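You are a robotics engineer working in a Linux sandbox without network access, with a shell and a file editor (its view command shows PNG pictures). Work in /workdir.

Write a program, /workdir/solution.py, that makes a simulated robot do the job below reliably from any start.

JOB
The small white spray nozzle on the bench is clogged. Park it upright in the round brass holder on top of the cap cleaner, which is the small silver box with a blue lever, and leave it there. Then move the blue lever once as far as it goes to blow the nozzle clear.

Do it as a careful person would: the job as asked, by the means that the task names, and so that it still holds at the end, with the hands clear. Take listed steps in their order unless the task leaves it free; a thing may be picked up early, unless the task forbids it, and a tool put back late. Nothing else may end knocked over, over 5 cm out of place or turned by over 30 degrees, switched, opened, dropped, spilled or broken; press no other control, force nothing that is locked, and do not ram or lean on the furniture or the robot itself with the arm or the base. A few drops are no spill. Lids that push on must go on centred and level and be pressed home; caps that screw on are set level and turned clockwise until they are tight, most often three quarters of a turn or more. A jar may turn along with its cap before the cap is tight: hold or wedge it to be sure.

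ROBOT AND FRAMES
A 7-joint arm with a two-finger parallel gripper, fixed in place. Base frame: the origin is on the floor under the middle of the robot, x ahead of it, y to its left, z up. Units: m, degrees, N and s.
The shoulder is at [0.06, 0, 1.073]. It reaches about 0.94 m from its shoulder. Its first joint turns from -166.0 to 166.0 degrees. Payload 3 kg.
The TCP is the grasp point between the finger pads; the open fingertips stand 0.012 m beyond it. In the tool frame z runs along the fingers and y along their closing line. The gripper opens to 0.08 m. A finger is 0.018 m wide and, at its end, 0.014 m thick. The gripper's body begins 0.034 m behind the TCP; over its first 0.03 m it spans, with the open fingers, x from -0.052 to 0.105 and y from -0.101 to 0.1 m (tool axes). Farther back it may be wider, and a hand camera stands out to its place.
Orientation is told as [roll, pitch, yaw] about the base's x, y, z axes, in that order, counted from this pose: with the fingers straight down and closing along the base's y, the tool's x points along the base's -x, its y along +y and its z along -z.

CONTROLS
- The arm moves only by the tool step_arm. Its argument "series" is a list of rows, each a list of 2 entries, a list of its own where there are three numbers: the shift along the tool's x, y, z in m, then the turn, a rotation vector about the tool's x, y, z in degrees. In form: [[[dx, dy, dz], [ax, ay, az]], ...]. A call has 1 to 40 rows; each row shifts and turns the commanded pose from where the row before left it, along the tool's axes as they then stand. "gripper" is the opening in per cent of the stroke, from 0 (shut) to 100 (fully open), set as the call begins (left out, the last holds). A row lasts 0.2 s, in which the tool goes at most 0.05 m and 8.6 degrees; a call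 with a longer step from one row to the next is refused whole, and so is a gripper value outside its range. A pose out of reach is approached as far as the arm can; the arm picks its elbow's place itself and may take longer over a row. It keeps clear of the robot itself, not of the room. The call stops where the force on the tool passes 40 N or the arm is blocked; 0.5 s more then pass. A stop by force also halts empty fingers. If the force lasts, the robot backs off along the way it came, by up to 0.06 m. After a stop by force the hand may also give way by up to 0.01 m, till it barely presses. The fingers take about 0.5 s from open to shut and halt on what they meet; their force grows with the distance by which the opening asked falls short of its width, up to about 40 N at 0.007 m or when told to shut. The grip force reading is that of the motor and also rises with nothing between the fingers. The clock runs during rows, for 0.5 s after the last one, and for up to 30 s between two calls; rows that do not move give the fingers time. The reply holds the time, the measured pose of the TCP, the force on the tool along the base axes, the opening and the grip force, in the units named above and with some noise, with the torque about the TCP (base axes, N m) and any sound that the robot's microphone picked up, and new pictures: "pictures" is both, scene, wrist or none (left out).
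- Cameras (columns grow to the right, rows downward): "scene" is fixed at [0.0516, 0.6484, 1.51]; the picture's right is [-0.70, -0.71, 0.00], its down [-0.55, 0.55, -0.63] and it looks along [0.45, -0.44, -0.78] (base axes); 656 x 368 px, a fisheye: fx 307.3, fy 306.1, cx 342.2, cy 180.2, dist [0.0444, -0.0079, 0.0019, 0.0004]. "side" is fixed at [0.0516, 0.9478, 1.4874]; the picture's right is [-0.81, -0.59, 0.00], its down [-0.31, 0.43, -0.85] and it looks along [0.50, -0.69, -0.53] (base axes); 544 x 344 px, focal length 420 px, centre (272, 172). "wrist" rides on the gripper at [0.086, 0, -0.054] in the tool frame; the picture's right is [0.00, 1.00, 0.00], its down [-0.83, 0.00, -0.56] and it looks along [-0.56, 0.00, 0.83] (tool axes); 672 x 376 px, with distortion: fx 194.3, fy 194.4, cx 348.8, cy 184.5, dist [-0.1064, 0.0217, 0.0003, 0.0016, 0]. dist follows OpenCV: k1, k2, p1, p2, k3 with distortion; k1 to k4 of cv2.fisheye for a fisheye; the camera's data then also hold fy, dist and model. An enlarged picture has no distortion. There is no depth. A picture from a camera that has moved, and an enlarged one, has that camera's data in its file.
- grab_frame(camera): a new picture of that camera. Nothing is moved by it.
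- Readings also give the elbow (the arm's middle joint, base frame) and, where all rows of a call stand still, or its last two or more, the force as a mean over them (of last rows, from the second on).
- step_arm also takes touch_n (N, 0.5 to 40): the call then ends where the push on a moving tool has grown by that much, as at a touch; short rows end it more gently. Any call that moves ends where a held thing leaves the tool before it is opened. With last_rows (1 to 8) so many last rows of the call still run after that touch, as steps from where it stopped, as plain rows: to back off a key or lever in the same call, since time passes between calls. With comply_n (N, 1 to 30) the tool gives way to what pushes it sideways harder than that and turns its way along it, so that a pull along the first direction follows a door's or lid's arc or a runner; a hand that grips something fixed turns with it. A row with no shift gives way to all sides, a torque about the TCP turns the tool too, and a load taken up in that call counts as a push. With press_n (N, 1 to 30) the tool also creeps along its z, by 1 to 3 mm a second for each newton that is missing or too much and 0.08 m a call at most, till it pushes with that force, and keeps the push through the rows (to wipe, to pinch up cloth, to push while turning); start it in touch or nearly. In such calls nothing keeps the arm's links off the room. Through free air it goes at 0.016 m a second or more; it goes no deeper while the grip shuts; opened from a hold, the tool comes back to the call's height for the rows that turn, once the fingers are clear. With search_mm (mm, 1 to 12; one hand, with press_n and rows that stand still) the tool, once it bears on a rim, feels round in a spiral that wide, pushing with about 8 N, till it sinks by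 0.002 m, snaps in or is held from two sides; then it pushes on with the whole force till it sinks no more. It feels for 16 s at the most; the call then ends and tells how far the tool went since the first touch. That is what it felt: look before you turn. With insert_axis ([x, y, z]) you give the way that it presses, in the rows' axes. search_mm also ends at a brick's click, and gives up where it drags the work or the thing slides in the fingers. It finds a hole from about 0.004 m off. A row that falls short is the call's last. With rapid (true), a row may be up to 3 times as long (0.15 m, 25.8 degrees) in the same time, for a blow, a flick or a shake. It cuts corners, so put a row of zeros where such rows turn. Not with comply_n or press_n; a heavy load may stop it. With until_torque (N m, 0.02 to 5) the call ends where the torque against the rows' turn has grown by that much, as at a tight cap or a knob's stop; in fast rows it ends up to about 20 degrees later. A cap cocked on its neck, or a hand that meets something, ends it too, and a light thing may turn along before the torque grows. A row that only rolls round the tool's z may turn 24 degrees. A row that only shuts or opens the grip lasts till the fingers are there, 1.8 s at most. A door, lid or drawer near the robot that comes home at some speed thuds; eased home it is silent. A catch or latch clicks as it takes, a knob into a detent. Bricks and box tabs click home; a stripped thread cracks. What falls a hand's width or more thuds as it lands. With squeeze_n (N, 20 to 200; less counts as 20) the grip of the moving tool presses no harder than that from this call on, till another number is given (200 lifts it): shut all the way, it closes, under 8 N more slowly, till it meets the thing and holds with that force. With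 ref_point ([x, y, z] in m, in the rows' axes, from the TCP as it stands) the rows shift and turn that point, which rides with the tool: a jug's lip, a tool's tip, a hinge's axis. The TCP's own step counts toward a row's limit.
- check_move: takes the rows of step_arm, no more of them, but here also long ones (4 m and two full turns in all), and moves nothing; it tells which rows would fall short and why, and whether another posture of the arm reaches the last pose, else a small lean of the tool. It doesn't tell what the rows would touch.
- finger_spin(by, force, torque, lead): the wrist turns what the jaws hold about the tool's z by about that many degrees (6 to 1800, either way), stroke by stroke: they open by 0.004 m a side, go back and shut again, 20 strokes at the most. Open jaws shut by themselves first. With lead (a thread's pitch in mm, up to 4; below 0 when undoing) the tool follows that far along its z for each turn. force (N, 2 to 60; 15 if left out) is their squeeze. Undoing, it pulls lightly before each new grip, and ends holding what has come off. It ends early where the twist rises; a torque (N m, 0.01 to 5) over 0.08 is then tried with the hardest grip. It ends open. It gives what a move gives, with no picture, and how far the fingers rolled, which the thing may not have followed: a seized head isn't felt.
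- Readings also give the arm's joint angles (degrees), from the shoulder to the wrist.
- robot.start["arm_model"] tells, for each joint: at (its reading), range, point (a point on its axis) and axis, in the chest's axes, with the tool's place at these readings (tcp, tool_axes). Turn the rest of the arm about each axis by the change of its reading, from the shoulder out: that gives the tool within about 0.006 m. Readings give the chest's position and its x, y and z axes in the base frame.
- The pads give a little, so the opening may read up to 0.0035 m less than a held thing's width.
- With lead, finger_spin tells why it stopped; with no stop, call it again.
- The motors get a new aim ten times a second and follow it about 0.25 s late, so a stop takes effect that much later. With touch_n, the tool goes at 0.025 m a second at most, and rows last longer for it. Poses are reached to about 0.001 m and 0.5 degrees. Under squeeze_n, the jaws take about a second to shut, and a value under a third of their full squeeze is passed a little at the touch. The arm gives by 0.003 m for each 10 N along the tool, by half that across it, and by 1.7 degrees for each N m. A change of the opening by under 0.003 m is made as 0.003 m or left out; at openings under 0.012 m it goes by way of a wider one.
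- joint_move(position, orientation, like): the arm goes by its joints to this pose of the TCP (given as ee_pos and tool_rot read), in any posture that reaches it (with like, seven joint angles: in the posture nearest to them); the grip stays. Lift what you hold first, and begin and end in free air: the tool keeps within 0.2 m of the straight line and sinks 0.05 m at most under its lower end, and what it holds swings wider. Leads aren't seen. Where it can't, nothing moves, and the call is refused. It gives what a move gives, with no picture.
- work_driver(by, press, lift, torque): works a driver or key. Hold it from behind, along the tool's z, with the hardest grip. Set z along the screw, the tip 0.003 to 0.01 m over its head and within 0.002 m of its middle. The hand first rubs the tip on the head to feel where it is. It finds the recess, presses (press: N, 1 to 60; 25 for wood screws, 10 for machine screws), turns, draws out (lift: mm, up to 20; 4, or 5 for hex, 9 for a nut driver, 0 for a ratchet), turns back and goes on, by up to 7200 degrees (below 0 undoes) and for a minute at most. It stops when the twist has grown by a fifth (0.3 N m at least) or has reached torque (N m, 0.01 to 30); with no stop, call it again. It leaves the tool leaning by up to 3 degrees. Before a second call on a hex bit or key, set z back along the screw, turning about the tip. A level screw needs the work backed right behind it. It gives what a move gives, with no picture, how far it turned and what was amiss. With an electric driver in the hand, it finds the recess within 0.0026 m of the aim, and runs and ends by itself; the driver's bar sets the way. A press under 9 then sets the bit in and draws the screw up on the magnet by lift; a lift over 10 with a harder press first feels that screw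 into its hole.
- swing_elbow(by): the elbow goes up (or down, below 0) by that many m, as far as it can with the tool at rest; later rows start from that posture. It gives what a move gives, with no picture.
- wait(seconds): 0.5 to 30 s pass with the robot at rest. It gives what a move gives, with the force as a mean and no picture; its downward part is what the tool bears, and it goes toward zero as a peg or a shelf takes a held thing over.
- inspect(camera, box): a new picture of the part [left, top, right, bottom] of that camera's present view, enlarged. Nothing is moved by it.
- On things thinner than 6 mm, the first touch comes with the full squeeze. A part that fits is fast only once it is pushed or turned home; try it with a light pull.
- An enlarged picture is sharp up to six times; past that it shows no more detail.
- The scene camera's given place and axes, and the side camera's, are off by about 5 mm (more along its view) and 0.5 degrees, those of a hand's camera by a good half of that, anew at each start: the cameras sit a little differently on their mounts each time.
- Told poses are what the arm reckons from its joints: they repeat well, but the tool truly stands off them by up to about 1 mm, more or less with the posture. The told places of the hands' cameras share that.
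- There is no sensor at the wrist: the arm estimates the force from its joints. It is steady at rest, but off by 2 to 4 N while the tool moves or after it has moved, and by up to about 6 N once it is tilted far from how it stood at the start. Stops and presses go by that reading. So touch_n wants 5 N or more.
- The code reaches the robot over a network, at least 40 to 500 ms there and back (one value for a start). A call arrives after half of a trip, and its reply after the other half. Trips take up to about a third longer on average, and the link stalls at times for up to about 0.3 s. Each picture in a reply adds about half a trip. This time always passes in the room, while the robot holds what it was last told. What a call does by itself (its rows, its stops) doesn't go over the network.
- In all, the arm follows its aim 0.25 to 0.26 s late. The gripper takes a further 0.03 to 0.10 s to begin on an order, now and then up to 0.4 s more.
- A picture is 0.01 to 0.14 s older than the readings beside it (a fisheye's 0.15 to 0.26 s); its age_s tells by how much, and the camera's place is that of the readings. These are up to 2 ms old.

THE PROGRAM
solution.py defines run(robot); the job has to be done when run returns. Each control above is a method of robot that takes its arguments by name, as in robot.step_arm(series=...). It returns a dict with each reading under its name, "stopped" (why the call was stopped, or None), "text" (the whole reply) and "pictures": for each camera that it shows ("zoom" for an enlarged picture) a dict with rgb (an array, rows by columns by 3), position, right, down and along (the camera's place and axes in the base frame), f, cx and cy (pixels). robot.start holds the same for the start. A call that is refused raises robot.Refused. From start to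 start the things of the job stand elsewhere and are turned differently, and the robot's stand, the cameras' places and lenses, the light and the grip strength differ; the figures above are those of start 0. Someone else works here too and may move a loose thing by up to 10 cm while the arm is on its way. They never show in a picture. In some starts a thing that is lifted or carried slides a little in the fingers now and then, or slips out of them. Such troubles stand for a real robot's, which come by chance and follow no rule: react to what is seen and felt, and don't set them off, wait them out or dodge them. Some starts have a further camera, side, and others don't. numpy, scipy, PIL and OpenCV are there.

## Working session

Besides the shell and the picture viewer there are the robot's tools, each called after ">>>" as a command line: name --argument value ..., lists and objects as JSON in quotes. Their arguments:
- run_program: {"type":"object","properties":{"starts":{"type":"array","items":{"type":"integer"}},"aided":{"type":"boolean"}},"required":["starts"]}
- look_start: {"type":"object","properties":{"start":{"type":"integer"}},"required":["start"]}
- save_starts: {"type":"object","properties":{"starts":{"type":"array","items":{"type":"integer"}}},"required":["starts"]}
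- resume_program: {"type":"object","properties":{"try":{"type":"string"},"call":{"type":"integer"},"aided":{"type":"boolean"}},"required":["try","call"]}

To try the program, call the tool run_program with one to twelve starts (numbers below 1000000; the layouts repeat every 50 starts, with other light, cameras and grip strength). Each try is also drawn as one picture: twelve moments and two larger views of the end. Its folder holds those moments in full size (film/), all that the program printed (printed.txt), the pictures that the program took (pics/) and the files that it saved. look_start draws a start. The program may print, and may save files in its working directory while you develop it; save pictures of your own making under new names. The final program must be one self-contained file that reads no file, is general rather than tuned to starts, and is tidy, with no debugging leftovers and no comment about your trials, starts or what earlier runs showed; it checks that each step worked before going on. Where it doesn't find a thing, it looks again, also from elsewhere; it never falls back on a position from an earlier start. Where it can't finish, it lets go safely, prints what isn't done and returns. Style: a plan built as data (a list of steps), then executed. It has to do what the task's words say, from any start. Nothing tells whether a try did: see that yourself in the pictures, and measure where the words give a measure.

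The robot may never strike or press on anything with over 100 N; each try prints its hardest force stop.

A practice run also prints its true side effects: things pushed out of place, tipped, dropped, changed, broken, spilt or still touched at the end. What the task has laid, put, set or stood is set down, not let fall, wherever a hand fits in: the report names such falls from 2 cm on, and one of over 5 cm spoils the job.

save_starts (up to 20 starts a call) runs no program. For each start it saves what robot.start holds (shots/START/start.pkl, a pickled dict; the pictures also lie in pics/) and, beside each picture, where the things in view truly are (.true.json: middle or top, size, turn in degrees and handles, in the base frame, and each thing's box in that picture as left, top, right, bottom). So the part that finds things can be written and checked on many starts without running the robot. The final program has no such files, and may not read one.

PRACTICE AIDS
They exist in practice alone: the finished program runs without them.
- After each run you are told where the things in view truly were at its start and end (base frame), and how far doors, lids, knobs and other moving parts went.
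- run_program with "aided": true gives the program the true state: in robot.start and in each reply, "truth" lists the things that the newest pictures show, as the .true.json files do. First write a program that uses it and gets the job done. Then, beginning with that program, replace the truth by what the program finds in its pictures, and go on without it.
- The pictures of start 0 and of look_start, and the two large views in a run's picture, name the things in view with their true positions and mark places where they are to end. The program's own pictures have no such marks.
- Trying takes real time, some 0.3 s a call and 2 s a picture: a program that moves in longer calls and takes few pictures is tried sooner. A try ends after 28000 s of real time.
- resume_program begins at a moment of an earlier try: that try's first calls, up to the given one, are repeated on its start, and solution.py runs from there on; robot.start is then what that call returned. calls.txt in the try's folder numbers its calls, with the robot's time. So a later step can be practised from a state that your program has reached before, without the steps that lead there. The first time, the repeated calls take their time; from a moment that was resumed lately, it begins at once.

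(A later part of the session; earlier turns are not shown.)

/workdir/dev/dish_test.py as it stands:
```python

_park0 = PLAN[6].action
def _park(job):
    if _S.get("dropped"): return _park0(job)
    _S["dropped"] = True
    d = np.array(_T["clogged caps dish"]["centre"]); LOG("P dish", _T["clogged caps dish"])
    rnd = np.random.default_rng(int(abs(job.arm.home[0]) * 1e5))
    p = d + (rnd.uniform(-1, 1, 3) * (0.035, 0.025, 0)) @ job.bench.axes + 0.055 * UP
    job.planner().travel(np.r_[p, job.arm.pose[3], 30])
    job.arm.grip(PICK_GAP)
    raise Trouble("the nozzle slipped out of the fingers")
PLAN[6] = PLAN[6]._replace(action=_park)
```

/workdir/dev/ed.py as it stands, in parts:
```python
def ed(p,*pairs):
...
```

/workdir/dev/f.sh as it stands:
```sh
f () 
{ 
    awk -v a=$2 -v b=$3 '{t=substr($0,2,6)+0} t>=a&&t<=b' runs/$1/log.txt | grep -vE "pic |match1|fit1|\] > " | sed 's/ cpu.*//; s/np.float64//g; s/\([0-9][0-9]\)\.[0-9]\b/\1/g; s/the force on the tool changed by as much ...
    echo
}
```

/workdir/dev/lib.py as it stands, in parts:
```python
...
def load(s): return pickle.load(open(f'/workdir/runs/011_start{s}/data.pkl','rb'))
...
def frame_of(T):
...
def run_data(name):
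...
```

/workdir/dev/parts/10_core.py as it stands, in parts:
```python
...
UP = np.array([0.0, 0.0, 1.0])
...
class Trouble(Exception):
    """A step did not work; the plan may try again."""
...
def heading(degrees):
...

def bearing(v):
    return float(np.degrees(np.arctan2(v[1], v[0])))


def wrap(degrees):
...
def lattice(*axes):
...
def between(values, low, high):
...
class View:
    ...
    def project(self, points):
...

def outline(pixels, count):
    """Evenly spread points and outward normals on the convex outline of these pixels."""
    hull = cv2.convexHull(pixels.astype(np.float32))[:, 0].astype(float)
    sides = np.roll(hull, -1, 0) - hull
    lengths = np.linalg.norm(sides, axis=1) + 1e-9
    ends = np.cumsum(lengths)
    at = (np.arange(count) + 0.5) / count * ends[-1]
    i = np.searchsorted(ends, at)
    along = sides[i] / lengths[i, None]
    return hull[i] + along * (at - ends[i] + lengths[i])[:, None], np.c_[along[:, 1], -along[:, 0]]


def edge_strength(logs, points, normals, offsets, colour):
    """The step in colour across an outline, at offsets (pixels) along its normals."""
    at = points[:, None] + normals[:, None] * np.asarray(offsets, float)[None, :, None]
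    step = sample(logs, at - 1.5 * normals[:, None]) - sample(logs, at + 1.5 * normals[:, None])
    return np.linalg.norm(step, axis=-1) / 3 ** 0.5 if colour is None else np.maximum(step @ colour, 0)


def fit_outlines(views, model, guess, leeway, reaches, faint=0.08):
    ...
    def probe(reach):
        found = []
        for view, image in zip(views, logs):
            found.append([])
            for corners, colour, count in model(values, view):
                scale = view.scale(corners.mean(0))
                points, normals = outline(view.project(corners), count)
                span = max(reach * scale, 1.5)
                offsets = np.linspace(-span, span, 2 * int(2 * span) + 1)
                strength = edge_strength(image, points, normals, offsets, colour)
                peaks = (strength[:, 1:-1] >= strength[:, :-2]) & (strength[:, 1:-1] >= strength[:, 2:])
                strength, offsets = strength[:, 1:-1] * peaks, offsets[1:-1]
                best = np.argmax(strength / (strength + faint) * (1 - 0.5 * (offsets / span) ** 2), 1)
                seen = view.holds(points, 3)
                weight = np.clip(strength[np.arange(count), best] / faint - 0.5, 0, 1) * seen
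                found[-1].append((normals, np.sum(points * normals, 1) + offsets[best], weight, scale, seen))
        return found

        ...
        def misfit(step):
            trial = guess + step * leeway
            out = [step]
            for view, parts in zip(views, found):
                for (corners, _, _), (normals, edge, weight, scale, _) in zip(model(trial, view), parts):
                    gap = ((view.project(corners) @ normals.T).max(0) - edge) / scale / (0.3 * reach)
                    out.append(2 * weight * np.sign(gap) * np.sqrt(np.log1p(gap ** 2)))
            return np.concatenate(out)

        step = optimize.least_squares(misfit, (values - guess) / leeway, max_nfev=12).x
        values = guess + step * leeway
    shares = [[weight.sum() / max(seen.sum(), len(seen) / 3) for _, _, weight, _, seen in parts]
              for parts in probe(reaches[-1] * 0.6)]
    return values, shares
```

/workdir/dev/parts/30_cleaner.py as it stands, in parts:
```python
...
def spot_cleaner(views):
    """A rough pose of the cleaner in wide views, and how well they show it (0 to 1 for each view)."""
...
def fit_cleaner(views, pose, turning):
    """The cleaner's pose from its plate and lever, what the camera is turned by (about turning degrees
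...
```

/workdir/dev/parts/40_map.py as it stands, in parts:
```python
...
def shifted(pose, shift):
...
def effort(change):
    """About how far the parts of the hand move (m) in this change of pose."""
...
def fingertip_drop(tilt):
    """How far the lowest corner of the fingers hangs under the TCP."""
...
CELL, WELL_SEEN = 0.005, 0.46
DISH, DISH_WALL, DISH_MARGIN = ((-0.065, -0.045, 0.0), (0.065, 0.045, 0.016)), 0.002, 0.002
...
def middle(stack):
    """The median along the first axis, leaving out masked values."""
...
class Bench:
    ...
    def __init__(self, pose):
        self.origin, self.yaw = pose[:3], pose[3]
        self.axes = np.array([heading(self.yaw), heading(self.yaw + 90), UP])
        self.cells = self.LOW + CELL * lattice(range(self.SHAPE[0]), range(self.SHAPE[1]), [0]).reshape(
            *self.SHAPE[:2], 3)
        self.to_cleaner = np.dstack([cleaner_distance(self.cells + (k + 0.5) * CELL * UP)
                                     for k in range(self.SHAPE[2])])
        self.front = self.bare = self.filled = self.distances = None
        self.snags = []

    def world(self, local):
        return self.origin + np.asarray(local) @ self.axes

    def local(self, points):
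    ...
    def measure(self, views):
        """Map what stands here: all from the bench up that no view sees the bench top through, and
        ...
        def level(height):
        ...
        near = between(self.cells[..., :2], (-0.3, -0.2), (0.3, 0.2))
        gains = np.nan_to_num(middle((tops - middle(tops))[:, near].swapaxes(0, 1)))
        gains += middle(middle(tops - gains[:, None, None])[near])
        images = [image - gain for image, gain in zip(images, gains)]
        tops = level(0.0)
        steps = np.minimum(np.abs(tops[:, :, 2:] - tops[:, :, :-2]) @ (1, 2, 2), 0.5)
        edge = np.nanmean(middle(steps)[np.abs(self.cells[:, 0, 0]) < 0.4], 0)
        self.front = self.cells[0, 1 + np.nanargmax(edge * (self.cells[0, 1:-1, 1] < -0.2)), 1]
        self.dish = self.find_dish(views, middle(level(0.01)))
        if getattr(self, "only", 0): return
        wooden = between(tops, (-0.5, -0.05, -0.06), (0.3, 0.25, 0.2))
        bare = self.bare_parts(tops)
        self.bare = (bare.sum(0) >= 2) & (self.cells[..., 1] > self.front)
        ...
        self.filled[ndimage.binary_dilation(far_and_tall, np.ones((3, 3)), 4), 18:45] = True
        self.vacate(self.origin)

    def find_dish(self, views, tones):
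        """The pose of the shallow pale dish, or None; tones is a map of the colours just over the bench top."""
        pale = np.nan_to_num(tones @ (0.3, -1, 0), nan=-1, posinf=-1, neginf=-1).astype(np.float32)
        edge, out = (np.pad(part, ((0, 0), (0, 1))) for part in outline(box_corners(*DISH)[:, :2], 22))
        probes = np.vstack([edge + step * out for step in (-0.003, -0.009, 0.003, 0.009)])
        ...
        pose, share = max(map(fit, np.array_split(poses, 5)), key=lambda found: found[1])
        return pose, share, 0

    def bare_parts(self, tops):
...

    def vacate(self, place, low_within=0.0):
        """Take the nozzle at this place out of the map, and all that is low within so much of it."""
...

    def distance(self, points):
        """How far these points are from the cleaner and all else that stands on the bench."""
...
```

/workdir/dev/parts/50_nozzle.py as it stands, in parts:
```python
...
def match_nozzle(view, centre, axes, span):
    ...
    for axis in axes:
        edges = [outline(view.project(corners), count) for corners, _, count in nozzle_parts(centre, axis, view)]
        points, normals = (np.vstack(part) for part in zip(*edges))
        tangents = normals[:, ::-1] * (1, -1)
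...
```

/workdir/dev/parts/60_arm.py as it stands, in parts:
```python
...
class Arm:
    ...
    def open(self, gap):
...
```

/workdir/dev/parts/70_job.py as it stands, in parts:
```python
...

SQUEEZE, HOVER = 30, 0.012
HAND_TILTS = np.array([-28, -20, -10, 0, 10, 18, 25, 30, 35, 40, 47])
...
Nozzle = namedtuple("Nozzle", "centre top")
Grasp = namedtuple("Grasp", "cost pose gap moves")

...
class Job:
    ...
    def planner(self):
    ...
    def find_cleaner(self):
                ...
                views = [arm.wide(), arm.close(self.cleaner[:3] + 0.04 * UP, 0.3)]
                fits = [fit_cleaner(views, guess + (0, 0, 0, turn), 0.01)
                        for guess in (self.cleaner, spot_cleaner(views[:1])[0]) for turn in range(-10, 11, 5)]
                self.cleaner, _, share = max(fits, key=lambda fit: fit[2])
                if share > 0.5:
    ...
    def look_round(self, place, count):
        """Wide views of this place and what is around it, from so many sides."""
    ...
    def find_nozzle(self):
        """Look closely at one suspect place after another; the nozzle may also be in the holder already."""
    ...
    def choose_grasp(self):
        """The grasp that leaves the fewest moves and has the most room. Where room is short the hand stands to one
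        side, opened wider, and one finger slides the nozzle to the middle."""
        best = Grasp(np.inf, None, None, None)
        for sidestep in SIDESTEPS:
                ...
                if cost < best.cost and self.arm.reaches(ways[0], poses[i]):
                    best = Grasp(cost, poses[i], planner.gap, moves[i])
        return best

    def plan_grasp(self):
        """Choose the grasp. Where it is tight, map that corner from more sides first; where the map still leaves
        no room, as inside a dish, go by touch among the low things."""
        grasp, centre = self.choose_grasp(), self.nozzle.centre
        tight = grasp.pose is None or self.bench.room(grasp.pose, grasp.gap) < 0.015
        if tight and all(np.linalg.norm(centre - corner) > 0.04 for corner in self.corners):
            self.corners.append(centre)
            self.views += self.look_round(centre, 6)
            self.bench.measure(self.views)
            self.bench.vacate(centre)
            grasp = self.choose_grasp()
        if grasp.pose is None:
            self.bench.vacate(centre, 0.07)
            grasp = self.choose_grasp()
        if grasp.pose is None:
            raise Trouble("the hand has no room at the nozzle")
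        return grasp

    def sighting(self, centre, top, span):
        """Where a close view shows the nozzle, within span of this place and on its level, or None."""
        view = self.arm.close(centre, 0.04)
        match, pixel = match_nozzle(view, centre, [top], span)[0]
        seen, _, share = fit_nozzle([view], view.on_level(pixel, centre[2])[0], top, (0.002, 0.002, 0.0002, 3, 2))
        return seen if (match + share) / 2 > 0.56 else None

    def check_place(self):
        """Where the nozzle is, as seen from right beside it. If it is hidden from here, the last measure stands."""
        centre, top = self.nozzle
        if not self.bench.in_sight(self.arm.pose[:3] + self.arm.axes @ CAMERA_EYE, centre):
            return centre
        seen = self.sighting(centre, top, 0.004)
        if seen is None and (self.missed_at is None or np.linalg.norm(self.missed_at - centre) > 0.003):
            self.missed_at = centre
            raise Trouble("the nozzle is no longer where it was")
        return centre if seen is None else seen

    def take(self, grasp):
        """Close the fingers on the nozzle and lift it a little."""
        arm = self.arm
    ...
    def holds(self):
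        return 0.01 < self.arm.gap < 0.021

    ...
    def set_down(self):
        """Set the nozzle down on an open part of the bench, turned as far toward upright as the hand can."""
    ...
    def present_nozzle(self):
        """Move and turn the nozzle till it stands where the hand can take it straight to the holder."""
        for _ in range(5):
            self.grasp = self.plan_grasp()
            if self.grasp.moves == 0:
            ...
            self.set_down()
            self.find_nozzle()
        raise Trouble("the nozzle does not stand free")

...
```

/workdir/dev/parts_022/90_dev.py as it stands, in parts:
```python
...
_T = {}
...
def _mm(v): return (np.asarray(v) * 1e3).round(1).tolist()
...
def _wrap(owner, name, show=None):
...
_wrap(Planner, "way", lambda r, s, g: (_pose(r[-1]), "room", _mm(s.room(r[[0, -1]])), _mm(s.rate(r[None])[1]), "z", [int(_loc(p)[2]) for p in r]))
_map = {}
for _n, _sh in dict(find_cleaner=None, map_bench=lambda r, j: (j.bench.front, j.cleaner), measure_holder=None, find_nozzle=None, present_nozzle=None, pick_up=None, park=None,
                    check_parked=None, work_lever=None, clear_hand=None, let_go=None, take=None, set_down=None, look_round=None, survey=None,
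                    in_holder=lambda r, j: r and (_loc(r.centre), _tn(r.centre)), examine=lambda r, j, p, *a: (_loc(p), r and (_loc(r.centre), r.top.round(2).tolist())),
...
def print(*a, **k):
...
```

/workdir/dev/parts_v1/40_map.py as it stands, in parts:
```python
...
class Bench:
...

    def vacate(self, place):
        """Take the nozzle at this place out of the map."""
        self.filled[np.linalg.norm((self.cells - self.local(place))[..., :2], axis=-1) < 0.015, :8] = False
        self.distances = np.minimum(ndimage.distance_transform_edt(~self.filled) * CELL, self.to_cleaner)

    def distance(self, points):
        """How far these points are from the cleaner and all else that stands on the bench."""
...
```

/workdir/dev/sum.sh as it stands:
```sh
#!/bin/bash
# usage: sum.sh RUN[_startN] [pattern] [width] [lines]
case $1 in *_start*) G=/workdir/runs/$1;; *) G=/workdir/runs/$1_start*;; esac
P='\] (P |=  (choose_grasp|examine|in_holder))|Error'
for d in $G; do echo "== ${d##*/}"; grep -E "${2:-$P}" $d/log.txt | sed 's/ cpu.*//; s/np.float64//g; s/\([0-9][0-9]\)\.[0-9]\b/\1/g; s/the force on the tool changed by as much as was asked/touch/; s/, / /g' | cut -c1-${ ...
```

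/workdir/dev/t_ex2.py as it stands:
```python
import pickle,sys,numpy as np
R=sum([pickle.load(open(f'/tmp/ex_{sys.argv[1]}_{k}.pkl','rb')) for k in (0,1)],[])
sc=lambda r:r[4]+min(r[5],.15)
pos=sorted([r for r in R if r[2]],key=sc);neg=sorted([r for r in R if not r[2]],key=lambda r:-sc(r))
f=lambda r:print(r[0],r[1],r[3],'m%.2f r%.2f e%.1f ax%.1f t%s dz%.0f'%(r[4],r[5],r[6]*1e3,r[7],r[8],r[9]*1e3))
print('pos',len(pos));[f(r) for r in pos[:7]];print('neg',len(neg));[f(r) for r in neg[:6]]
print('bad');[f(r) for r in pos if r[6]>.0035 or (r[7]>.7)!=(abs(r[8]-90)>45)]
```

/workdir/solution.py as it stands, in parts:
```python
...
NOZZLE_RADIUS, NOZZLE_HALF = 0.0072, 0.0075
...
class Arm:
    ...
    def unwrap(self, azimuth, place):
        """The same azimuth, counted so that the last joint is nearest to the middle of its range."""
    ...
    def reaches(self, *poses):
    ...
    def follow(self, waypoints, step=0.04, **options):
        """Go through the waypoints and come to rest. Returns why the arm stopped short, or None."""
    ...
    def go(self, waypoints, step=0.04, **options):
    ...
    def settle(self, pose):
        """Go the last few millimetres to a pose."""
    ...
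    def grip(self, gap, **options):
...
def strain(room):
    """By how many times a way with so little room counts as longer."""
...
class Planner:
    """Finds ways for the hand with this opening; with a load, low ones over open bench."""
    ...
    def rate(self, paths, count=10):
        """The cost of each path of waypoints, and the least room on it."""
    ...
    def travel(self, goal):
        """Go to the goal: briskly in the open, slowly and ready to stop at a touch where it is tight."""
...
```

```bash
cd /workdir/dev; cp -r parts parts_pre_mix; cat > t_cl.py <<'E'
import sys,os; sys.path.insert(0,'/workdir/dev')
from lib import *
k=int(sys.argv[1]); out=[]
for dd in sorted(glob.glob('/workdir/runs/02[012]_start*'))[k::2]:
    name=os.path.basename(dd); d=run_data(name); T=d['truth']; o,U,V=frame_of(T); yaw=bearing(U)
    R=[r for r in d['rec'] if r['tag']=='survey'][:14]; views=[r['view'] for r in R]
    F=[r['view'] for r in d['rec'] if r['tag']=='find_cleaner'][-2:]
    g=spot_cleaner(F[:1])[0]
    fits=[fit_cleaner(F,g+(0,0,0,t),0.01) for t in (-10,-5,0,5,10)]; p0,_,s0=max(fits,key=lambda f:f[2])
    p,turn,s=fit_cleaner(views,p0,0.15)
    out.append(np.r_[(p0[:3]-o)*1e3,wrap(p0[3]-yaw),s0,(p[:3]-o)*1e3,wrap(p[3]-yaw),s,np.ptp([f[0][3] for f in fits])])
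np.save(f'/tmp/cl_{k}.npy',out)
E
cat > /tmp/cl2.py <<'E'
import numpy as np
np.set_printoptions(precision=2,suppress=True,linewidth=170)
A=np.vstack([np.load(f'/tmp/cl_{k}.npy') for k in (0,1)]); print(A.mean(0));print(A.std(0));print(A.min(0));print(A.max(0))
E
export OMP_NUM_THREADS=1 OPENBLAS_NUM_THREADS=1; (python3 t_cl.py 0 & python3 t_cl.py 1; wait); python3 /tmp/cl2.py
python3 - <<'E'
from ed import ed
ed('10_core.py',('def outline(','def edge_strength'),'''def outline(pixels, count):
    """Evenly spread points on the convex outline of these pixels, their outward normals, and how each is mixed
    from the pixels."""
    starts = cv2.convexHull(pixels.astype(np.float32), returnPoints=False)[:, 0]
    stops = np.roll(starts, -1)
    sides = pixels[stops] - pixels[starts]
    lengths = np.linalg.norm(sides, axis=1) + 1e-9
    ends = np.cumsum(lengths)
    at = (np.arange(count) + 0.5) / count * ends[-1]
    i = np.searchsorted(ends, at)
    left, picks = ((ends[i] - at) / lengths[i])[:, None], np.eye(len(pixels))
    mix = left * picks[starts[i]] + (1 - left) * picks[stops[i]]
    return mix @ pixels, sides[i, ::-1] * (1, -1) / lengths[i, None], mix


''','points, normals = outline(view.project(corners), count)','points, normals, mix = outline(view.project(corners), count)',
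'found[-1].append((normals, np.sum','found[-1].append((mix, normals, np.sum',
'(normals, edge, weight, scale, _) in zip','(mix, normals, edge, weight, scale, _) in zip',
'((view.project(corners) @ normals.T).max(0) - edge)','(np.sum(mix @ view.project(corners) * normals, 1) - edge)',
'for _, _, weight, _, seen in parts]','for *_, weight, _, seen in parts]')
ed('50_nozzle.py','points, normals = (np.vstack(part) for part in zip(*edges))','points, normals = (np.vstack(part) for part in zip(*edges))','edges = [outline(view.project(corners), count) for','edges = [outline(view.project(corners), count)[:2] for')
ed('40_map.py','[:, :2], 22))','[:, :2], 22)[:2])')
E
(python3 t_cl.py 0 & python3 t_cl.py 1; wait); python3 /tmp/cl2.py
(python3 t_dish.py 0 & python3 t_dish.py 1; wait) 2>&1 | sort | tr -s ' ' | python3 -c "
import sys,re
for l in sys.stdin:
    n=[float(x) for x in re.findall(r'-?\d+\.?\d*',l)]
    if max(abs(n[3]),abs(n[4]))>1.7 or n[6]<.7 or abs(n[5])>.7: print(l.strip())"
```

```text
[-0.44 -0.03  2.32 -0.17  0.71 -0.1   0.55  0.07 -0.61  0.73 11.68]
[1.71 1.47 1.58 0.95 0.04 0.67 0.84 0.49 0.41 0.02 1.68]
[-3.29 -3.7  -1.02 -2.11  0.59 -1.52 -1.58 -0.94 -1.26  0.67  7.36]
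[ 5.3   3.87  5.18  1.83  0.78  1.19  2.56  1.34  0.57  0.77 15.29]
[-0.81 -0.26  2.64  0.1   0.76 -0.49  0.41  0.59 -0.24  0.75  0.03]
[1.34 1.36 0.76 0.22 0.02 0.65 0.77 0.46 0.09 0.02 0.01]
[-3.41 -2.84  0.84 -0.47  0.7  -1.88 -1.21 -0.44 -0.45  0.7   0.01]
[ 2.78  2.88  4.18  0.53  0.8   0.72  2.35  1.64 -0.02  0.79  0.07]
106 [ 203 -171] [-2.6 -0. ] -0.0 0.55 0 2.1
125 [ 329 -133] [-0.5 -1.8] -0.1 0.92 0 2.0
130 [ 202 -199] [-0.2 0.5] 0.0 0.64 0 2.0
132 [ 200 -188] [-0.6 -0.3] 0.2 0.61 0 2.1
139 [ 105 -138] [-0.8 0.5] 0.0 0.6 0 1.9
```

```bash
cd /workdir/dev; export OMP_NUM_THREADS=1 OPENBLAS_NUM_THREADS=1; (python3 t_ex.py 0 c & python3 t_ex.py 1 c; wait); python3 t_ex2.py c; python3 - <<'E'
import pickle,numpy as np
for t in 'bc':
    R=sum([pickle.load(open(f'/tmp/ex_{t}_{k}.pkl','rb')) for k in (0,1)],[])
    for st in (True,False):
        e=np.array([(r[6]*1e3,r[4]) for r in R if r[2] and (r[7]>.7)==st]); print(t,st,len(e),e.mean(0).round(3),e.max(0).round(2))
E
```

```text
247
247
pos 77
019_start26 33 True m0.69 r0.37 e0.8 ax1.0 t0 dz-4
022_start107 20 True m0.69 r0.73 e1.3 ax1.0 t0 dz-4
022_start133 20 True m0.70 r0.49 e1.8 ax1.0 t0 dz-4
022_start101 20 True m0.72 r0.45 e1.1 ax1.0 t0 dz-3
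022_start139 20 False m0.74 r0.72 e0.5 ax1.0 t0 dz-3
019_start26 25 True m0.74 r0.42 e0.9 ax1.0 t0 dz-4
019_start11 59 True m0.75 r0.57 e1.1 ax1.0 t0 dz-3
neg 170
020_start105 58 True m0.73 r0.59 e1.4 ax1.0 t0 dz0
022_start136 131 False m0.65 r0.00 e1088.1 ax0.0 t90 dz-3
022_start136 407 False m0.63 r0.00 e1044.0 ax0.0 t90 dz-3
019_start11 30 False m0.58 r0.00 e550.5 ax0.0 t0 dz4
022_start136 421 False m0.58 r0.00 e1060.5 ax0.0 t90 dz2
022_start136 80 False m0.58 r0.00 e960.4 ax0.1 t90 dz-2
bad
b True 72 [1.133 0.794] [2.24 0.88]
b False 5 [0.822 0.792] [1.48 0.87]
c True 72 [1.132 0.795] [2.24 0.88]
c False 5 [0.825 0.805] [1.46 0.85]
```

```bash
cd /workdir; grep -h -B400 "> take" /dev/null; for d in runs/019_start* runs/02[0-3]_start*; do awk -v n=${d##*/} '/=  choose_grasp/{l=$0} /> take/{print n, l}' $d/log.txt; done | sed 's/ cpu.*//; s/np.float64//g; s/, / /g' | python3 -c "
import sys,re
for l in sys.stdin:
    m=re.search(r\"'room' (\S+) (\S+)\)\",l)
    if m and float(m.group(1))<9: print(l.strip()[:140])"
```

```text
019_start28 [ 146.7] =  choose_grasp (([-9.3 120.6 17.7] 66 0) 1 'gap' 26.0 'room' 2.2 1.43)
019_start28 [ 217.8] =  choose_grasp (([14.8 128.3 17.0] 106 0) 1 'gap' 80.0 'room' 5.7 1.5)
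020_start104 [ 224.8] =  choose_grasp (([-127.9 35.0 18.6] 41 -10) 1 'gap' 26.0 'room' 5.4 1.07)
022_start118 [  96.7] =  choose_grasp (([-189.2 -74.3 19.2] 291 -10) 1 'gap' 80.0 'room' 3.5 1.55)
022_start128 [ 157.0] =  choose_grasp (([14.4 127.8 17.0] 106 0) 1 'gap' 80.0 'room' 5.5 1.51)
022_start129 [ 122.3] =  choose_grasp (([-317.6 -79.9 17.9] 96 0) 1 'gap' 80.0 'room' 8.0 1.24)
022_start129 [ 157.3] =  choose_grasp (([-315.4 -66.2 18.7] 246 -10) 1 'gap' 80.0 'room' 6.6 1.41)
022_start135 [ 136.0] =  choose_grasp (([-164.6 -196.9 19.4] 101 47) 0 'gap' 80.0 'room' 6.2 1.22)
023_start157 [ 102.0] =  choose_grasp (([-348.5 -134.7 18.6] 11 10) 1 'gap' 80.0 'room' 4.8 1.45)
023_start178 [ 146.5] =  choose_grasp (([14.2 130.6 17.6] 110 0) 1 'gap' 80.0 'room' 8.2 1.33)
```

```bash
cd /workdir/dev; python3 - <<'E'
from ed import ed
ed('40_map.py','''        self.dish = self.find_dish(views, middle(level(0.01)))
        if getattr(self, "only", 0): return
''','','''        return pose, share, 0
''','''        return pose if share > 0.45 else None
''','''        self.vacate(self.origin)
''','''        self.to_known = self.to_cleaner
        dish = self.find_dish(views, middle(level(0.01)))
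        if dish is not None:
            own = (self.world(self.cells) - dish[:3]) @ level_axes(dish[3]).T
            self.filled[between(np.abs(own) - DISH[1], -1, 0.012) & ~self.filled[..., 13:].any(-1)] = False
            self.to_known = np.minimum(self.to_cleaner, self.layers(dish_distance, own))
        self.vacate(self.origin)
''',('        self.axes = np.array([heading(self.yaw)','        self.cells = '),'''        self.axes = level_axes(self.yaw)
''',('        self.to_cleaner = np.dstack','        self.snags = []'),'''        self.to_cleaner = self.layers(cleaner_distance, self.cells)
        self.front = self.bare = self.filled = self.to_known = self.distances = None
''','''    def world(self, local):''','''    def layers(self, distance, cells):
        return np.dstack([distance(cells + (k + 0.5) * CELL * UP) for k in range(self.SHAPE[2])])

    def world(self, local):''',('    def vacate(','    def distance('),'''    def vacate(self, place):
        """Take the nozzle at this place out of the map."""
        self.filled[np.linalg.norm((self.cells - self.local(place))[..., :2], axis=-1) < 0.015, :8] = False
        self.distances = np.minimum(ndimage.distance_transform_edt(~self.filled) * CELL, self.to_known)

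''')
ed('10_core.py','''def bearing(v):''','''def level_axes(yaw):
    return np.array([heading(yaw), heading(yaw + 90), UP])


def bearing(v):''')
ed('70_job.py','"cost pose gap moves")','"cost room pose gap moves")','Grasp(np.inf, None, None, None)','Grasp(np.inf, -np.inf, None, None, None)',
'Grasp(cost, poses[i], planner.gap','Grasp(cost, rooms[i], poses[i], planner.gap',
'SQUEEZE, HOVER = 30, 0.012','SQUEEZE, HOVER, DRAG = 30, 0.012, 0.028',
('    def plan_grasp(self):','    def sighting('),'''    def plan_grasp(self):
        """Choose the grasp; where it is tight, map that corner from more sides first."""
        grasp, centre = self.choose_grasp(), self.nozzle.centre
        if grasp.room < 0.015 and all(np.linalg.norm(centre - corner) > 0.04 for corner in self.corners):
            self.corners.append(centre)
            self.views += self.look_round(centre, 6)
            self.bench.measure(self.views)
            self.bench.vacate(centre)
            grasp = self.choose_grasp()
        return grasp

    def plan_drag(self):
        """The poses between which the shut fingertips can drag the nozzle to where there is more room, or None."""
        arm, bench, centre = self.arm, self.bench, self.nozzle.centre
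        azimuths, directions = lattice(range(0, 360, 30), range(0, 360, 15)).T
        places = np.tile(centre + (NOZZLE_HALF + fingertip_drop(0)) * UP, (len(azimuths), 1))
        shifts = DRAG * heading(directions)
        drags = np.stack([np.c_[at, arm.unwrap(azimuths, centre), 0 * azimuths] for at in (places, places + shifts)], 1)
        rooms = Planner(arm, bench, 0).rate(shifted(drags, 0.004 * UP))[1]
        passes = bench.distance(centre + shifts[:, None] * np.array([[0.3], [0.6], [1]])).min(1)
        gains = np.minimum(bench.distance(centre + shifts), 0.05) - bench.distance(centre)
        fair = (rooms > 0) & (passes > 0.005) & (gains > 0.008) & (bench.local(centre + shifts)[:, 1] > bench.front + 0.03)
        costs = 0.01 * effort(drags[:, 0] - arm.pose) + 0.001 * strain(rooms) - gains
        return next((drag for drag in drags[fair][np.argsort(costs[fair])] if arm.reaches(*drag)), None)

    def drag(self, first, last):
        """Bear lightly on top of the nozzle at the first pose and take it along toward the last."""
        arm, self.handled = self.arm, True
        arm.grip(0)
        self.planner().travel(shifted(first, HOVER * UP))
        arm.settle(shifted(first, HOVER * UP))
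        arm.follow([shifted(first, -0.003 * UP)], 0.0012, touch_n=6)
        pressed = shifted(arm.pose, -0.001 * UP)
        arm.follow([pressed, pressed + last - first], 0.003)
        arm.go([shifted(arm.pose, 2 * HOVER * UP)], 0.004)
        self.last_seen = self.nozzle.centre + 0.7 * (last - first)[:3]

''','return 0.01 < self.arm.gap < 0.021','return 0.011 < self.arm.gap < 0.018',
('''        for _ in range(5):
            self.grasp''','''            self.find_nozzle()
        raise'''),'''        for _ in range(7):
            self.grasp = self.plan_grasp()
            drag = self.plan_drag() if self.grasp.room < 0 else None
            if drag is not None:
                self.drag(*drag)
            elif self.grasp.pose is None:
                raise Trouble("the hand has no room at the nozzle")
            elif self.grasp.moves > 0:
                self.take(self.grasp)
                self.set_down()
            else:
                return
''','''                fits = [fit_cleaner(views, guess + (0, 0, 0, turn), 0.01)
                        for guess in (self.cleaner, spot_cleaner(views[:1])[0]) for turn in range(-10, 11, 5)]
''','''                fits = [fit_cleaner(views, guess + (0, 0, 0, turn), 0.01)
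                        for guess in (self.cleaner, spot_cleaner(views[:1])[0]) for turn in (-6, 6)]
''')
ed('90_dev.py','take=None,','take=None, drag=None,','''_map = {}''','''_wrap(Bench, "find_dish", lambda r, s, *a: (_mm(s.local(r[:3])), r[3], _T.get("clogged caps dish", {}).get("centre"), r))
_map = {}''')
E
cd ..; grep -h "gap 0.01[0-9]" runs/02[0-3]_start*/log.txt | grep squeeze_n | sed 's/.* gap \([0-9.]*\) .*/\1/' | sort | uniq -c | tr '\n' ' '; dev/build.sh;  cat dev/dish_test.py >> solution.py
```

```text
      3 0.0133      12 0.0134       7 0.0135      15 0.0136       8 0.0137      16 0.0138       8 0.0139       1 0.014       1 0.0141       1 0.0142 1677 /workdir/solution.py
```

>>> run_program --starts '[153,167,170,180]' --aided true

```text
start 153: the program ran to its end; ended at 1036 s after 621 calls; force stops 1, the hardest at 40 N; side effects: clogged cap tipped; cap dish was pushed out of place; picture: runs/025_start153/film.png
truly, at the start (base frame, m): clogged nozzle middle [0.329, 0.329, 0.887], turned -107.0 degrees; cap cleaner spigot top [0.332, 0.502, 0.944], turned -135.0 degrees; cap cleaner air lever middle [0.377, 0.467, 0.977], turned to -0.0 degrees (shut 0.0, open 35.0); ink bottle cap middle [0.064, 0.544, 1.021], turned -45.0 degrees; ink bottle cap middle [0.007, 0.601, 1.021], turned -45.0 degrees; ink bottle middle [0.064, 0.544, 0.947], turned -45.0 degrees; ink bottle middle [0.007, 0.601, 0.947], turned -45.0 degrees; stirring stick middle [-0.138, 0.739, 0.988], turned -45.0 degrees; stirring stick middle [-0.103, 0.774, 0.988], turned -45.0 degrees; ink mixer cup middle [0.191, 0.7, 0.975], slid to -0.0 (shut 0.0, open 0.005); black tint pump middle [0.092, 0.905, 1.224], slid to -0.0 (shut 0.0, open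 0.013); ink mixer switch middle [0.107, 0.659, 0.906], turned to -0.0 degrees (shut 0.0, open 50.0)
truly, at the end (base frame, m): clogged nozzle middle [0.373, 0.215, 0.891], turned -98.0 degrees; cap cleaner spigot top [0.332, 0.502, 0.944], turned -135.0 degrees; cap cleaner air lever middle [0.377, 0.467, 0.977], turned to -0.0 degrees (shut 0.0, open 35.0); ink bottle cap middle [0.064, 0.544, 1.021], turned -45.0 degrees; ink bottle middle [0.064, 0.544, 0.947], turned -45.0 degrees; ink bottle cap middle [0.007, 0.601, 1.021], turned -45.0 degrees; ink mixer cup middle [0.191, 0.7, 0.975], slid to -0.0 (shut 0.0, open 0.005); ink bottle middle [0.007, 0.601, 0.947], turned -45.0 degrees; clogged caps dish middle [0.431, 0.239, 0.888], turned -8.0 degrees; ink mixer switch middle [0.107, 0.659, 0.906], turned to -0.0 degrees (shut 0.0, open 50.0)
truly, parts that move: cap cleaner air lever turns from 0 (shut) to 35 (open) degrees: -0 at the start, -0 to -0 on the way, -0 at the end; ink mixer cup slides from 0 (shut) to 5 (open) mm: -0 at the start, -0 to -0 on the way, -0 at the end; black tint pump slides from 0 (shut) to 13 (open) mm: -0 at the start, -0 to -0 on the way, -0 at the end; ink mixer switch turns from 0 (shut) to 50 (open) degrees: -0 at the start, -0 to -0 on the way, -0 at the end; compressor switch turns from 0 (shut) to 50 (open) degrees: -0 at the start, -0 to -0 on the way, -0 at the end; compressor drain valve turns from 0 (shut) to 90 (open) degrees: 0 at the start, 0 to 0 on the way, 0 at the end; blue tint pump slides from 0 (shut) to 13 (open) mm: -0 at the start, -0 to -0 on the way, -0 at the end; yellow tint pump slides from 0 (shut) to 13 (open) mm: -0 at the start, -0 to -0 on the way, -0 at the end
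1035.5 8 e holder; take the hand clear.

start 167: the program ran to its end; ended at 1293 s after 708 calls; force stops 0; side effects: clogged cap on the floor; cap dish was pushed out of place; clogged cap was dropped, not set down; picture: runs/025_start167/film.png
truly, at the start (base frame, m): clogged nozzle middle [0.325, -0.31, 0.887], turned -11.0 degrees; cap cleaner spigot top [0.537, -0.368, 0.944], turned 135.0 degrees; cap cleaner air lever middle [0.503, -0.412, 0.977], turned to -0.0 degrees (shut 0.0, open 35.0); clogged caps dish middle [0.202, -0.506, 0.888], turned -135.0 degrees
truly, at the end (base frame, m): clogged nozzle middle [-0.275, -0.652, 0.007], turned -130.0 degrees; cap cleaner spigot top [0.537, -0.368, 0.944], turned 135.0 degrees; cap cleaner air lever middle [0.503, -0.412, 0.977], turned to -0.0 degrees (shut 0.0, open 35.0); ink bottle cap middle [0.58, -0.099, 1.021], turned -135.0 degrees; clogged caps dish middle [0.435, -0.337, 0.892], turned -117.0 degrees; ink bottle middle [0.58, -0.099, 0.947], turned -135.0 degrees; ink bottle cap middle [0.636, -0.042, 1.021], turned -135.0 degrees; ink mixer cup middle [0.735, -0.226, 0.975], slid to -0.0 (shut 0.0, open 0.005); ink bottle middle [0.636, -0.042, 0.947], turned -135.0 degrees; ink mixer switch middle [0.694, -0.142, 0.906], turned to -0.0 degrees (shut 0.0, open 50.0)
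truly, parts that move: cap cleaner air lever turns from 0 (shut) to 35 (open) degrees: -0 at the start, -0 to -0 on the way, -0 at the end; ink mixer cup slides from 0 (shut) to 5 (open) mm: -0 at the start, -0 to -0 on the way, -0 at the end; ink mixer switch turns from 0 (shut) to 50 (open) degrees: -0 at the start, -0 to -0 on the way, -0 at the end; compressor switch turns from 0 (shut) to 50 (open) degrees: -0 at the start, -0 to -0 on the way, -0 at the end; compressor drain valve turns from 0 (shut) to 90 (open) degrees: 0 at the start, 0 to 0 on the way, 0 at the end; black tint pump slides from 0 (shut) to 13 (open) mm: -0 at the start, -0 to -0 on the way, -0 at the end; blue tint pump slides from 0 (shut) to 13 (open) mm: -0 at the start, -0 to -0 on the way, -0 at the end; yellow tint pump slides from 0 (shut) to 13 (open) mm: -0 at the start, -0 to -0 on the way, -0 at the end
1292.8 7 e holder; take the hand clear.

start 170: the program ran to its end; ended at 201 s after 111 calls; force stops 0; side effects: none; picture: runs/025_start170/film.png
truly, at the start (base frame, m): clogged nozzle middle [0.587, 0.126, 0.887], turned -109.0 degrees; cap cleaner spigot top [0.69, 0.12, 0.944], turned 180.0 degrees; cap cleaner air lever middle [0.697, 0.064, 0.977], turned to -0.0 degrees (shut 0.0, open 35.0); ink bottle cap middle [0.53, 0.34, 1.021], turned -90.0 degrees; clogged caps dish middle [0.55, -0.027, 0.888], turned -90.0 degrees; ink bottle middle [0.53, 0.34, 0.947], turned -90.0 degrees; ink bottle cap middle [0.53, 0.42, 1.021], turned -90.0 degrees
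truly, at the end (base frame, m): clogged nozzle middle [0.69, 0.12, 0.951], turned -114.0 degrees; cap cleaner spigot top [0.69, 0.12, 0.944], turned 180.0 degrees; cap cleaner air lever middle [0.697, 0.064, 0.977], turned to -0.0 degrees (shut 0.0, open 35.0); ink bottle cap middle [0.53, 0.34, 1.021], turned -90.0 degrees; ink bottle middle [0.53, 0.34, 0.947], turned -90.0 degrees; clogged caps dish middle [0.55, -0.027, 0.888], turned -90.0 degrees; ink bottle cap middle [0.53, 0.42, 1.021], turned -90.0 degrees; ink mixer cup middle [0.73, 0.36, 0.975], slid to -0.0 (shut 0.0, open 0.005); ink bottle middle [0.53, 0.42, 0.947], turned -90.0 degrees; ink mixer switch middle [0.642, 0.39, 0.906], turned to -0.0 degrees (shut 0.0, open 50.0)
truly, parts that move: cap cleaner air lever turns from 0 (shut) to 35 (open) degrees: -0 at the start, -0 to 35 on the way, -0 at the end; ink mixer cup slides from 0 (shut) to 5 (open) mm: -0 at the start, -0 to -0 on the way, -0 at the end; ink mixer switch turns from 0 (shut) to 50 (open) degrees: -0 at the start, -0 to -0 on the way, -0 at the end; compressor switch turns from 0 (shut) to 50 (open) degrees: -0 at the start, -0 to -0 on the way, -0 at the end; compressor drain valve turns from 0 (shut) to 90 (open) degrees: 0 at the start, 0 to 0 on the way, 0 at the end; black tint pump slides from 0 (shut) to 13 (open) mm: -0 at the start, -0 to -0 on the way, -0 at the end; blue tint pump slides from 0 (shut) to 13 (open) mm: -0 at the start, -0 to -0 on the way, -0 at the end; yellow tint pump slides from 0 (shut) to 13 (open) mm: -0 at the start, -0 to -0 on the way, -0 at the end
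200.6 1 s been moved once to its stop.

start 180: the program ran to its end; ended at 229 s after 112 calls; force stops 0; side effects: none; picture: runs/025_start180/film.png
truly, at the start (base frame, m): clogged nozzle middle [0.4, 0.401, 0.887], turned 68.0 degrees; cap cleaner spigot top [0.438, 0.537, 0.944], turned -135.0 degrees; cap cleaner air lever middle [0.483, 0.503, 0.977], turned to -0.0 degrees (shut 0.0, open 35.0); ink bottle cap middle [0.17, 0.58, 1.021], turned -45.0 degrees; ink bottle middle [0.17, 0.58, 0.947], turned -45.0 degrees; ink bottle cap middle [0.113, 0.636, 1.021], turned -45.0 degrees; clogged caps dish middle [0.439, 0.255, 0.888], turned -45.0 degrees; ink mixer cup middle [0.297, 0.735, 0.975], slid to -0.0 (shut 0.0, open 0.005); ink bottle middle [0.113, 0.636, 0.947], turned -45.0 degrees
truly, at the end (base frame, m): clogged nozzle middle [0.437, 0.538, 0.951], turned -150.0 degrees; cap cleaner spigot top [0.438, 0.537, 0.944], turned -135.0 degrees; cap cleaner air lever middle [0.483, 0.503, 0.977], turned to -0.0 degrees (shut 0.0, open 35.0); ink bottle cap middle [0.17, 0.58, 1.021], turned -45.0 degrees; ink bottle middle [0.17, 0.58, 0.947], turned -45.0 degrees; ink bottle cap middle [0.113, 0.636, 1.021], turned -45.0 degrees; clogged caps dish middle [0.439, 0.255, 0.888], turned -45.0 degrees; ink mixer cup middle [0.297, 0.735, 0.975], slid to -0.0 (shut 0.0, open 0.005); ink bottle middle [0.113, 0.636, 0.947], turned -45.0 degrees; ink mixer switch middle [0.213, 0.694, 0.906], turned to -0.0 degrees (shut 0.0, open 50.0)
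truly, parts that move: cap cleaner air lever turns from 0 (shut) to 35 (open) degrees: -0 at the start, -0 to 35 on the way, -0 at the end; ink mixer cup slides from 0 (shut) to 5 (open) mm: -0 at the start, -0 to -0 on the way, -0 at the end; ink mixer switch turns from 0 (shut) to 50 (open) degrees: -0 at the start, -0 to -0 on the way, -0 at the end; compressor switch turns from 0 (shut) to 50 (open) degrees: -0 at the start, -0 to -0 on the way, -0 at the end; compressor drain valve turns from 0 (shut) to 90 (open) degrees: 0 at the start, 0 to 0 on the way, 0 at the end; black tint pump slides from 0 (shut) to 13 (open) mm: -0 at the start, -0 to -0 on the way, -0 at the end; blue tint pump slides from 0 (shut) to 13 (open) mm: -0 at the start, -0 to -0 on the way, -0 at the end; right aerosol bench drawer slides from 0 (shut) to 360 (open) mm: 0 at the start, 0 to 0 on the way, 0 at the end
229.1 1 s been moved once to its stop.
```

```bash
cd /workdir; P='\] (P |> drag|=  (choose_grasp|examine|in_holder|check_place|find_dish))|Error'; dev/sum.sh 025_start153 "$P" 150 26 | tail -21;  dev/sum.sh 025_start167 "$P" 150 30 | tail -22
```

```text
[  89] P  Could not park the nozzle in the holder: the nozzle slipped out of the fingers.
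[  99] =  examine ([257 -117 7.5] None)
[ 125] =  examine ([477 86 11] None)
[ 125] =  examine ([496 82 11] None)
[ 133] =  examine ([246 -166 11] None)
[ 139] =  examine ([475 73 11] None)
[ 199] =  examine ([528 58 11] None)
[ 211] =  examine ([-527 -109 11] None)
[ 221] =  examine ([231 -181 11] ([246 -164 10] [-0.99 0.12 -0.01]))
[ 221] =  choose_grasp (([236 -174 18] 300 10) 2 'gap' 54 'room' 2.5 2.09)
[ 249] =  find_dish ([291 -138 0.2] (315.1155374608327) [0.439 0.197 0.888] array([  0.4388   0.1976   0.8806 315.1155]))
[ 249] =  choose_grasp (([235 -173 19] 308 18) 2 'gap' 54 'room' 2.8 1.86)
[ 269] =  check_place ([0.1 -0.6 0.2] 'err[-0.1 -0.5 0.4]t90')
[ 287] P  Could not stand the nozzle where it can be taken: the fingers missed the nozzle.
[ 295] =  examine ([246 -164 10] ([241 -168 14] [-0.99 0.16 0.01]))
[ 295] =  choose_grasp (([228 -174 23] 306 40) 2 'gap' 54 'room' 17 1.2)
[ 304] =  check_place ([-0.6 -0.8 -0.4] 'err[-0.3 -0.7 3.2]t90')
[ 319] P  Could not stand the nozzle where it can be taken: the fingers missed the nozzle.
[ 327] =  examine ([241 -168 14] None)
[ 353] P  Could not find the nozzle: stopped in row 24: touch.
[ 371] =  examine ([241 -168 14] None)
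[ 117] =  check_place ([-0.1 -1.1 0.6] 'err[0.2 -0.7 1.2]t0')
[ 144] P  Could not park the nozzle in the holder: the nozzle slipped out of the fingers.
[ 151] =  in_holder None
[ 174] =  examine ([6.1 -15 67] None)
[ 174] =  examine ([-0.3 2.2 67] None)
[ 206] =  examine ([46 65 11] None)
[ 217] =  examine ([3.2 -150 11] None)
[ 232] =  examine ([-552 -160 11] None)
[ 288] =  examine ([-175 -33 11] None)
[ 304] =  examine ([462 68 11] None)
[ 304] =  examine ([463 74 11] None)
[ 316] =  examine ([-176 111 11] None)
[ 328] =  examine ([-302 -36 11] None)
[ 338] =  examine ([-376 -4.7 11] None)
[ 349] =  examine ([-20 -36 11] None)
[ 361] =  examine ([-302 110 11] None)
[ 374] =  examine ([-52 -4.2 11] None)
[ 374] P  Could not find the nozzle: the nozzle is not in sight.
[ 382] =  in_holder None
[ 391] =  examine ([-0.3 2.2 67] None)
[ 419] =  examine ([65 32 11] None)
[ 428] =  examine ([24 -239 11] None)
```

```bash
cd /workdir; . dev/f.sh; f 025_start167 117 146 | cut -c1-190; f 025_start153 266 322 | cut -c1-160 | grep -v way
```

```text
[ 117]    call 65 11 {} [0.2589 -0.5053 0.9157] [0.4 34 55] F [0.3 1.3 3.2] gap 0.08 [-46 10 -18 134 -59 31 -68] 
[ 117] =  check_place ([-0.1 -1.1 0.6] 'err[0.2 -0.7 1.2]t0')
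[ 119]    call 67 3 {} [0.2598 -0.5075 0.9167] [-0.2 34 54] F [0.6 1.8 2.0] gap 0.08 [-46 10 -18 134 -59 31 -67] 
[ 121]    call 68 3 {} [0.2594 -0.508 0.9163] [-0.3 34 54] F [0.9 2.2 1.5] gap 0.08 [-46 10 -18 134 -59 31 -67] 
[ 122]    call 69 3 {} [0.2588 -0.5069 0.9165] [0.5 35 55] F [0.8 1.1 1.0] gap 0.08 [-45 10 -19 134 -60 31 -67] 
[ 124]    call 70 9 {'touch_n': 7} [0.259 -0.507 0.9042] [-0.2 34 55] F [1.0 1.0 2.5] gap 0.08 [-46 12 -19 134 -61 29 -66] 
[ 131]    call 71 7 {'gripper': 0.0 'squeeze_n': 30} [0.259 -0.5069 0.9043] [-0.1 34 55] F [1.1 1.5 2.7] gap 0.0173 [-46 12 -19 134 -61 29 -66] 
[ 133]    call 72 6 {} [0.2601 -0.5067 0.9159] [-0.3 34 55] F [1.5 0.8 -0.7] gap 0.0173 [-45 10 -19 134 -59 30 -67] 
[ 133] =  check_load ([-7.6 1.9 9.9] 'err[-0.1 -0.2 0.5]t0')
[ 133] =  way (([-1.0 2.2 97] 46 35) 'room' [-10 12] [-8.0] 'z' [35 54 40 44 71 102 97])
[ 136]    call 75 6 {'touch_n': 9} [0.26 -0.5046 0.9348] [0.3 36 57] F [1.3 0.8 -1.1] gap 0.0173 [-45 7.9 -19 135 -61 32 -68] 
[ 142]    call 76 26 {} [0.5342 -0.3486 0.9824] [0.1 33 94] F [-0.4 0.9 -0.1] gap 0.0 [-29 7.7 -3.5 128 -52 33 -85] 
[ 144]    call 77 7 {'touch_n': 9} [0.5393 -0.3685 0.9778] [0.0 34 90] F [1.5 2.1 -0.5] gap 0.0 [-29 10 -4.3 124 -52 35 -83]  heard: thud thud
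[ 144] !  check_load the nozzle slipped out of the fingers
[ 144] !  park the nozzle slipped out of the fingers
[ 144] P  Could not park the nozzle in the holder: the nozzle slipped out of the fingers.

[ 269]    call 169 23 {} [0.3737 0.2128 0.9126] [0.5 18 83] F [1.1 -2.1 0.5] gap 0.0539 [19 -6.2 18 150 -13 49 -34] 
[ 269] =  check_place ([0.1 -0.6 0.2] 'err[-0.1 -0.5 0.4]t90')
[ 271]    call 171 3 {} [0.3758 0.2121 0.9119] [-0.2 17 83] F [0.7 -0.9 0.9] gap 0.0539 [19 -6.2 18 150 -14 49 -34] 
[ 272]    call 172 3 {} [0.3742 0.2123 0.9118] [-0.2 17 83] F [1.1 -0.5 0.6] gap 0.0539 [19 -6.3 18 150 -14 49 -34] 
[ 273]    call 173 3 {} [0.3757 0.2121 0.9118] [0.1 18 82] F [0.2 -1.9 1.3] gap 0.0539 [19 -5.9 18 149 -14 49 -33] 
[ 275]    call 174 8 {'touch_n': 7} [0.3748 0.2119 0.9002] [-0.2 18 83] F [-0.1 -0.6 1.5] gap 0.0539 [19 -4.5 18 150 -15 47 -33] 
[ 282]    call 175 7 {'gripper': 0.0 'squeeze_n': 30} [0.3748 0.2119 0.9002] [-0.2 18 82] F [0.0 -0.9 1.4] gap 0.0264 [19 -4.5 18 150 -15 47 -33] 
[ 284]    call 176 7 {'gripper': 67} [0.3748 0.2119 0.9002] [-0.2 18 82] F [0.0 -0.6 1.3] gap 0.0545 [19 -4.5 18 150 -15 47 -33] 
[ 287]    call 177 11 {} [0.3739 0.2126 0.9119] [0.2 18 83] F [0.5 -0.7 1.0] gap 0.0545 [19 -6.3 18 150 -13 49 -34] 
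[ 287] !  take the fingers missed the nozzle
[ 287] !  present_nozzle the fingers missed the nozzle
[ 287] P  Could not stand the nozzle where it can be taken: the fingers missed the nozzle.
[ 289]    call 179 7 {} [0.3893 0.2535 0.9578] [0.1 35 89] F [1.3 -1.7 0.2] gap 0.0545 [23 2.2 24 133 -24 74 -29] 
[ 292]    call 180 7 {'gripper': 32} [0.3892 0.2534 0.9579] [0.1 35 89] F [1.2 -1.7 0.5] gap 0.0252 [23 2.2 24 133 -24 74 -29] 
[ 295]    call 183 10 {} [0.3885 0.1873 0.9652] [0.0 -15 90] F [-0.1 -0.3 0.7] gap 0.0252 [28 -22 -1.9 161 22 36 -81] 
[ 295] =  find_pose [([241 -167 17] [0.0 0.0 1.0] 0.4 'err[0.7 0.4 6.7]t90') ([241 -168 14] [-0.99 0.16 0.01] 0.71 'err[0.3 0.2 3.7]t90')]
[ 295] =  find_outlet {1: (0.0 None) -1: (0.0 None)}
[ 295] =  examine ([246 -164 10] ([241 -168 14] [-0.99 0.16 0.01]))
[ 295] =  choose_grasp (([228 -174 23] 306 40) 2 'gap' 54 'room' 17 1.2)
[ 301]    call 185 7 {'gripper': 67} [0.3886 0.1872 0.9652] [0.0 -15 90] F [0.1 -0.2 0.7] gap 0.0542 [28 -22 -1.9 161 22 36 -81] 
[ 304]    call 187 10 {} [0.369 0.217 0.9159] [0.0 40 80] F [0.9 0.0 0.3] gap 0.0542 [19 5.7 26 137 -25 74 -19] 
[ 304] =  check_place ([-0.6 -0.8 -0.4] 'err[-0.3 -0.7 3.2]t90')
[ 305]    call 189 3 {} [0.3684 0.2164 0.9159] [0.0 40 80] F [1.5 -0.5 0.4] gap 0.0542 [19 5.5 26 137 -24 74 -20] 
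[ 307]    call 190 9 {'touch_n': 7} [0.3681 0.217 0.9041] [0.0 40 80] F [0.7 -1.4 1.0] gap 0.0542 [19 7.2 25 137 -25 73 -18] 
[ 314]    call 191 7 {'gripper': 0.0 'squeeze_n': 30} [0.3682 0.2169 0.9044] [-0.2 40 80] F [0.9 -1.8 1.3] gap 0.0241 [19 7.1 25 137 -25 72 -18] 
[ 316]    call 192 7 {'gripper': 67} [0.3684 0.217 0.9039] [-0.2 40 80] F [0.3 -1.3 0.1] gap 0.0536 [19 7.3 25 137 -25 73 -18] 
[ 319]    call 193 9 {} [0.3684 0.2164 0.9156] [0.2 39 81] F [1.4 -1.0 -0.2] gap 0.0536 [19 5.5 26 137 -24 74 -20] 
[ 319] !  take the fingers missed the nozzle
[ 319] !  present_nozzle the fingers missed the nozzle
[ 319] P  Could not stand the nozzle where it can be taken: the fingers missed the nozzle.
[ 321]    call 195 6 {} [0.3821 0.254 0.9611] [-0.2 35 89] F [0.3 -2.0 -0.8] gap 0.0536 [20 0.9 27 134 -23 74 -29] 
```

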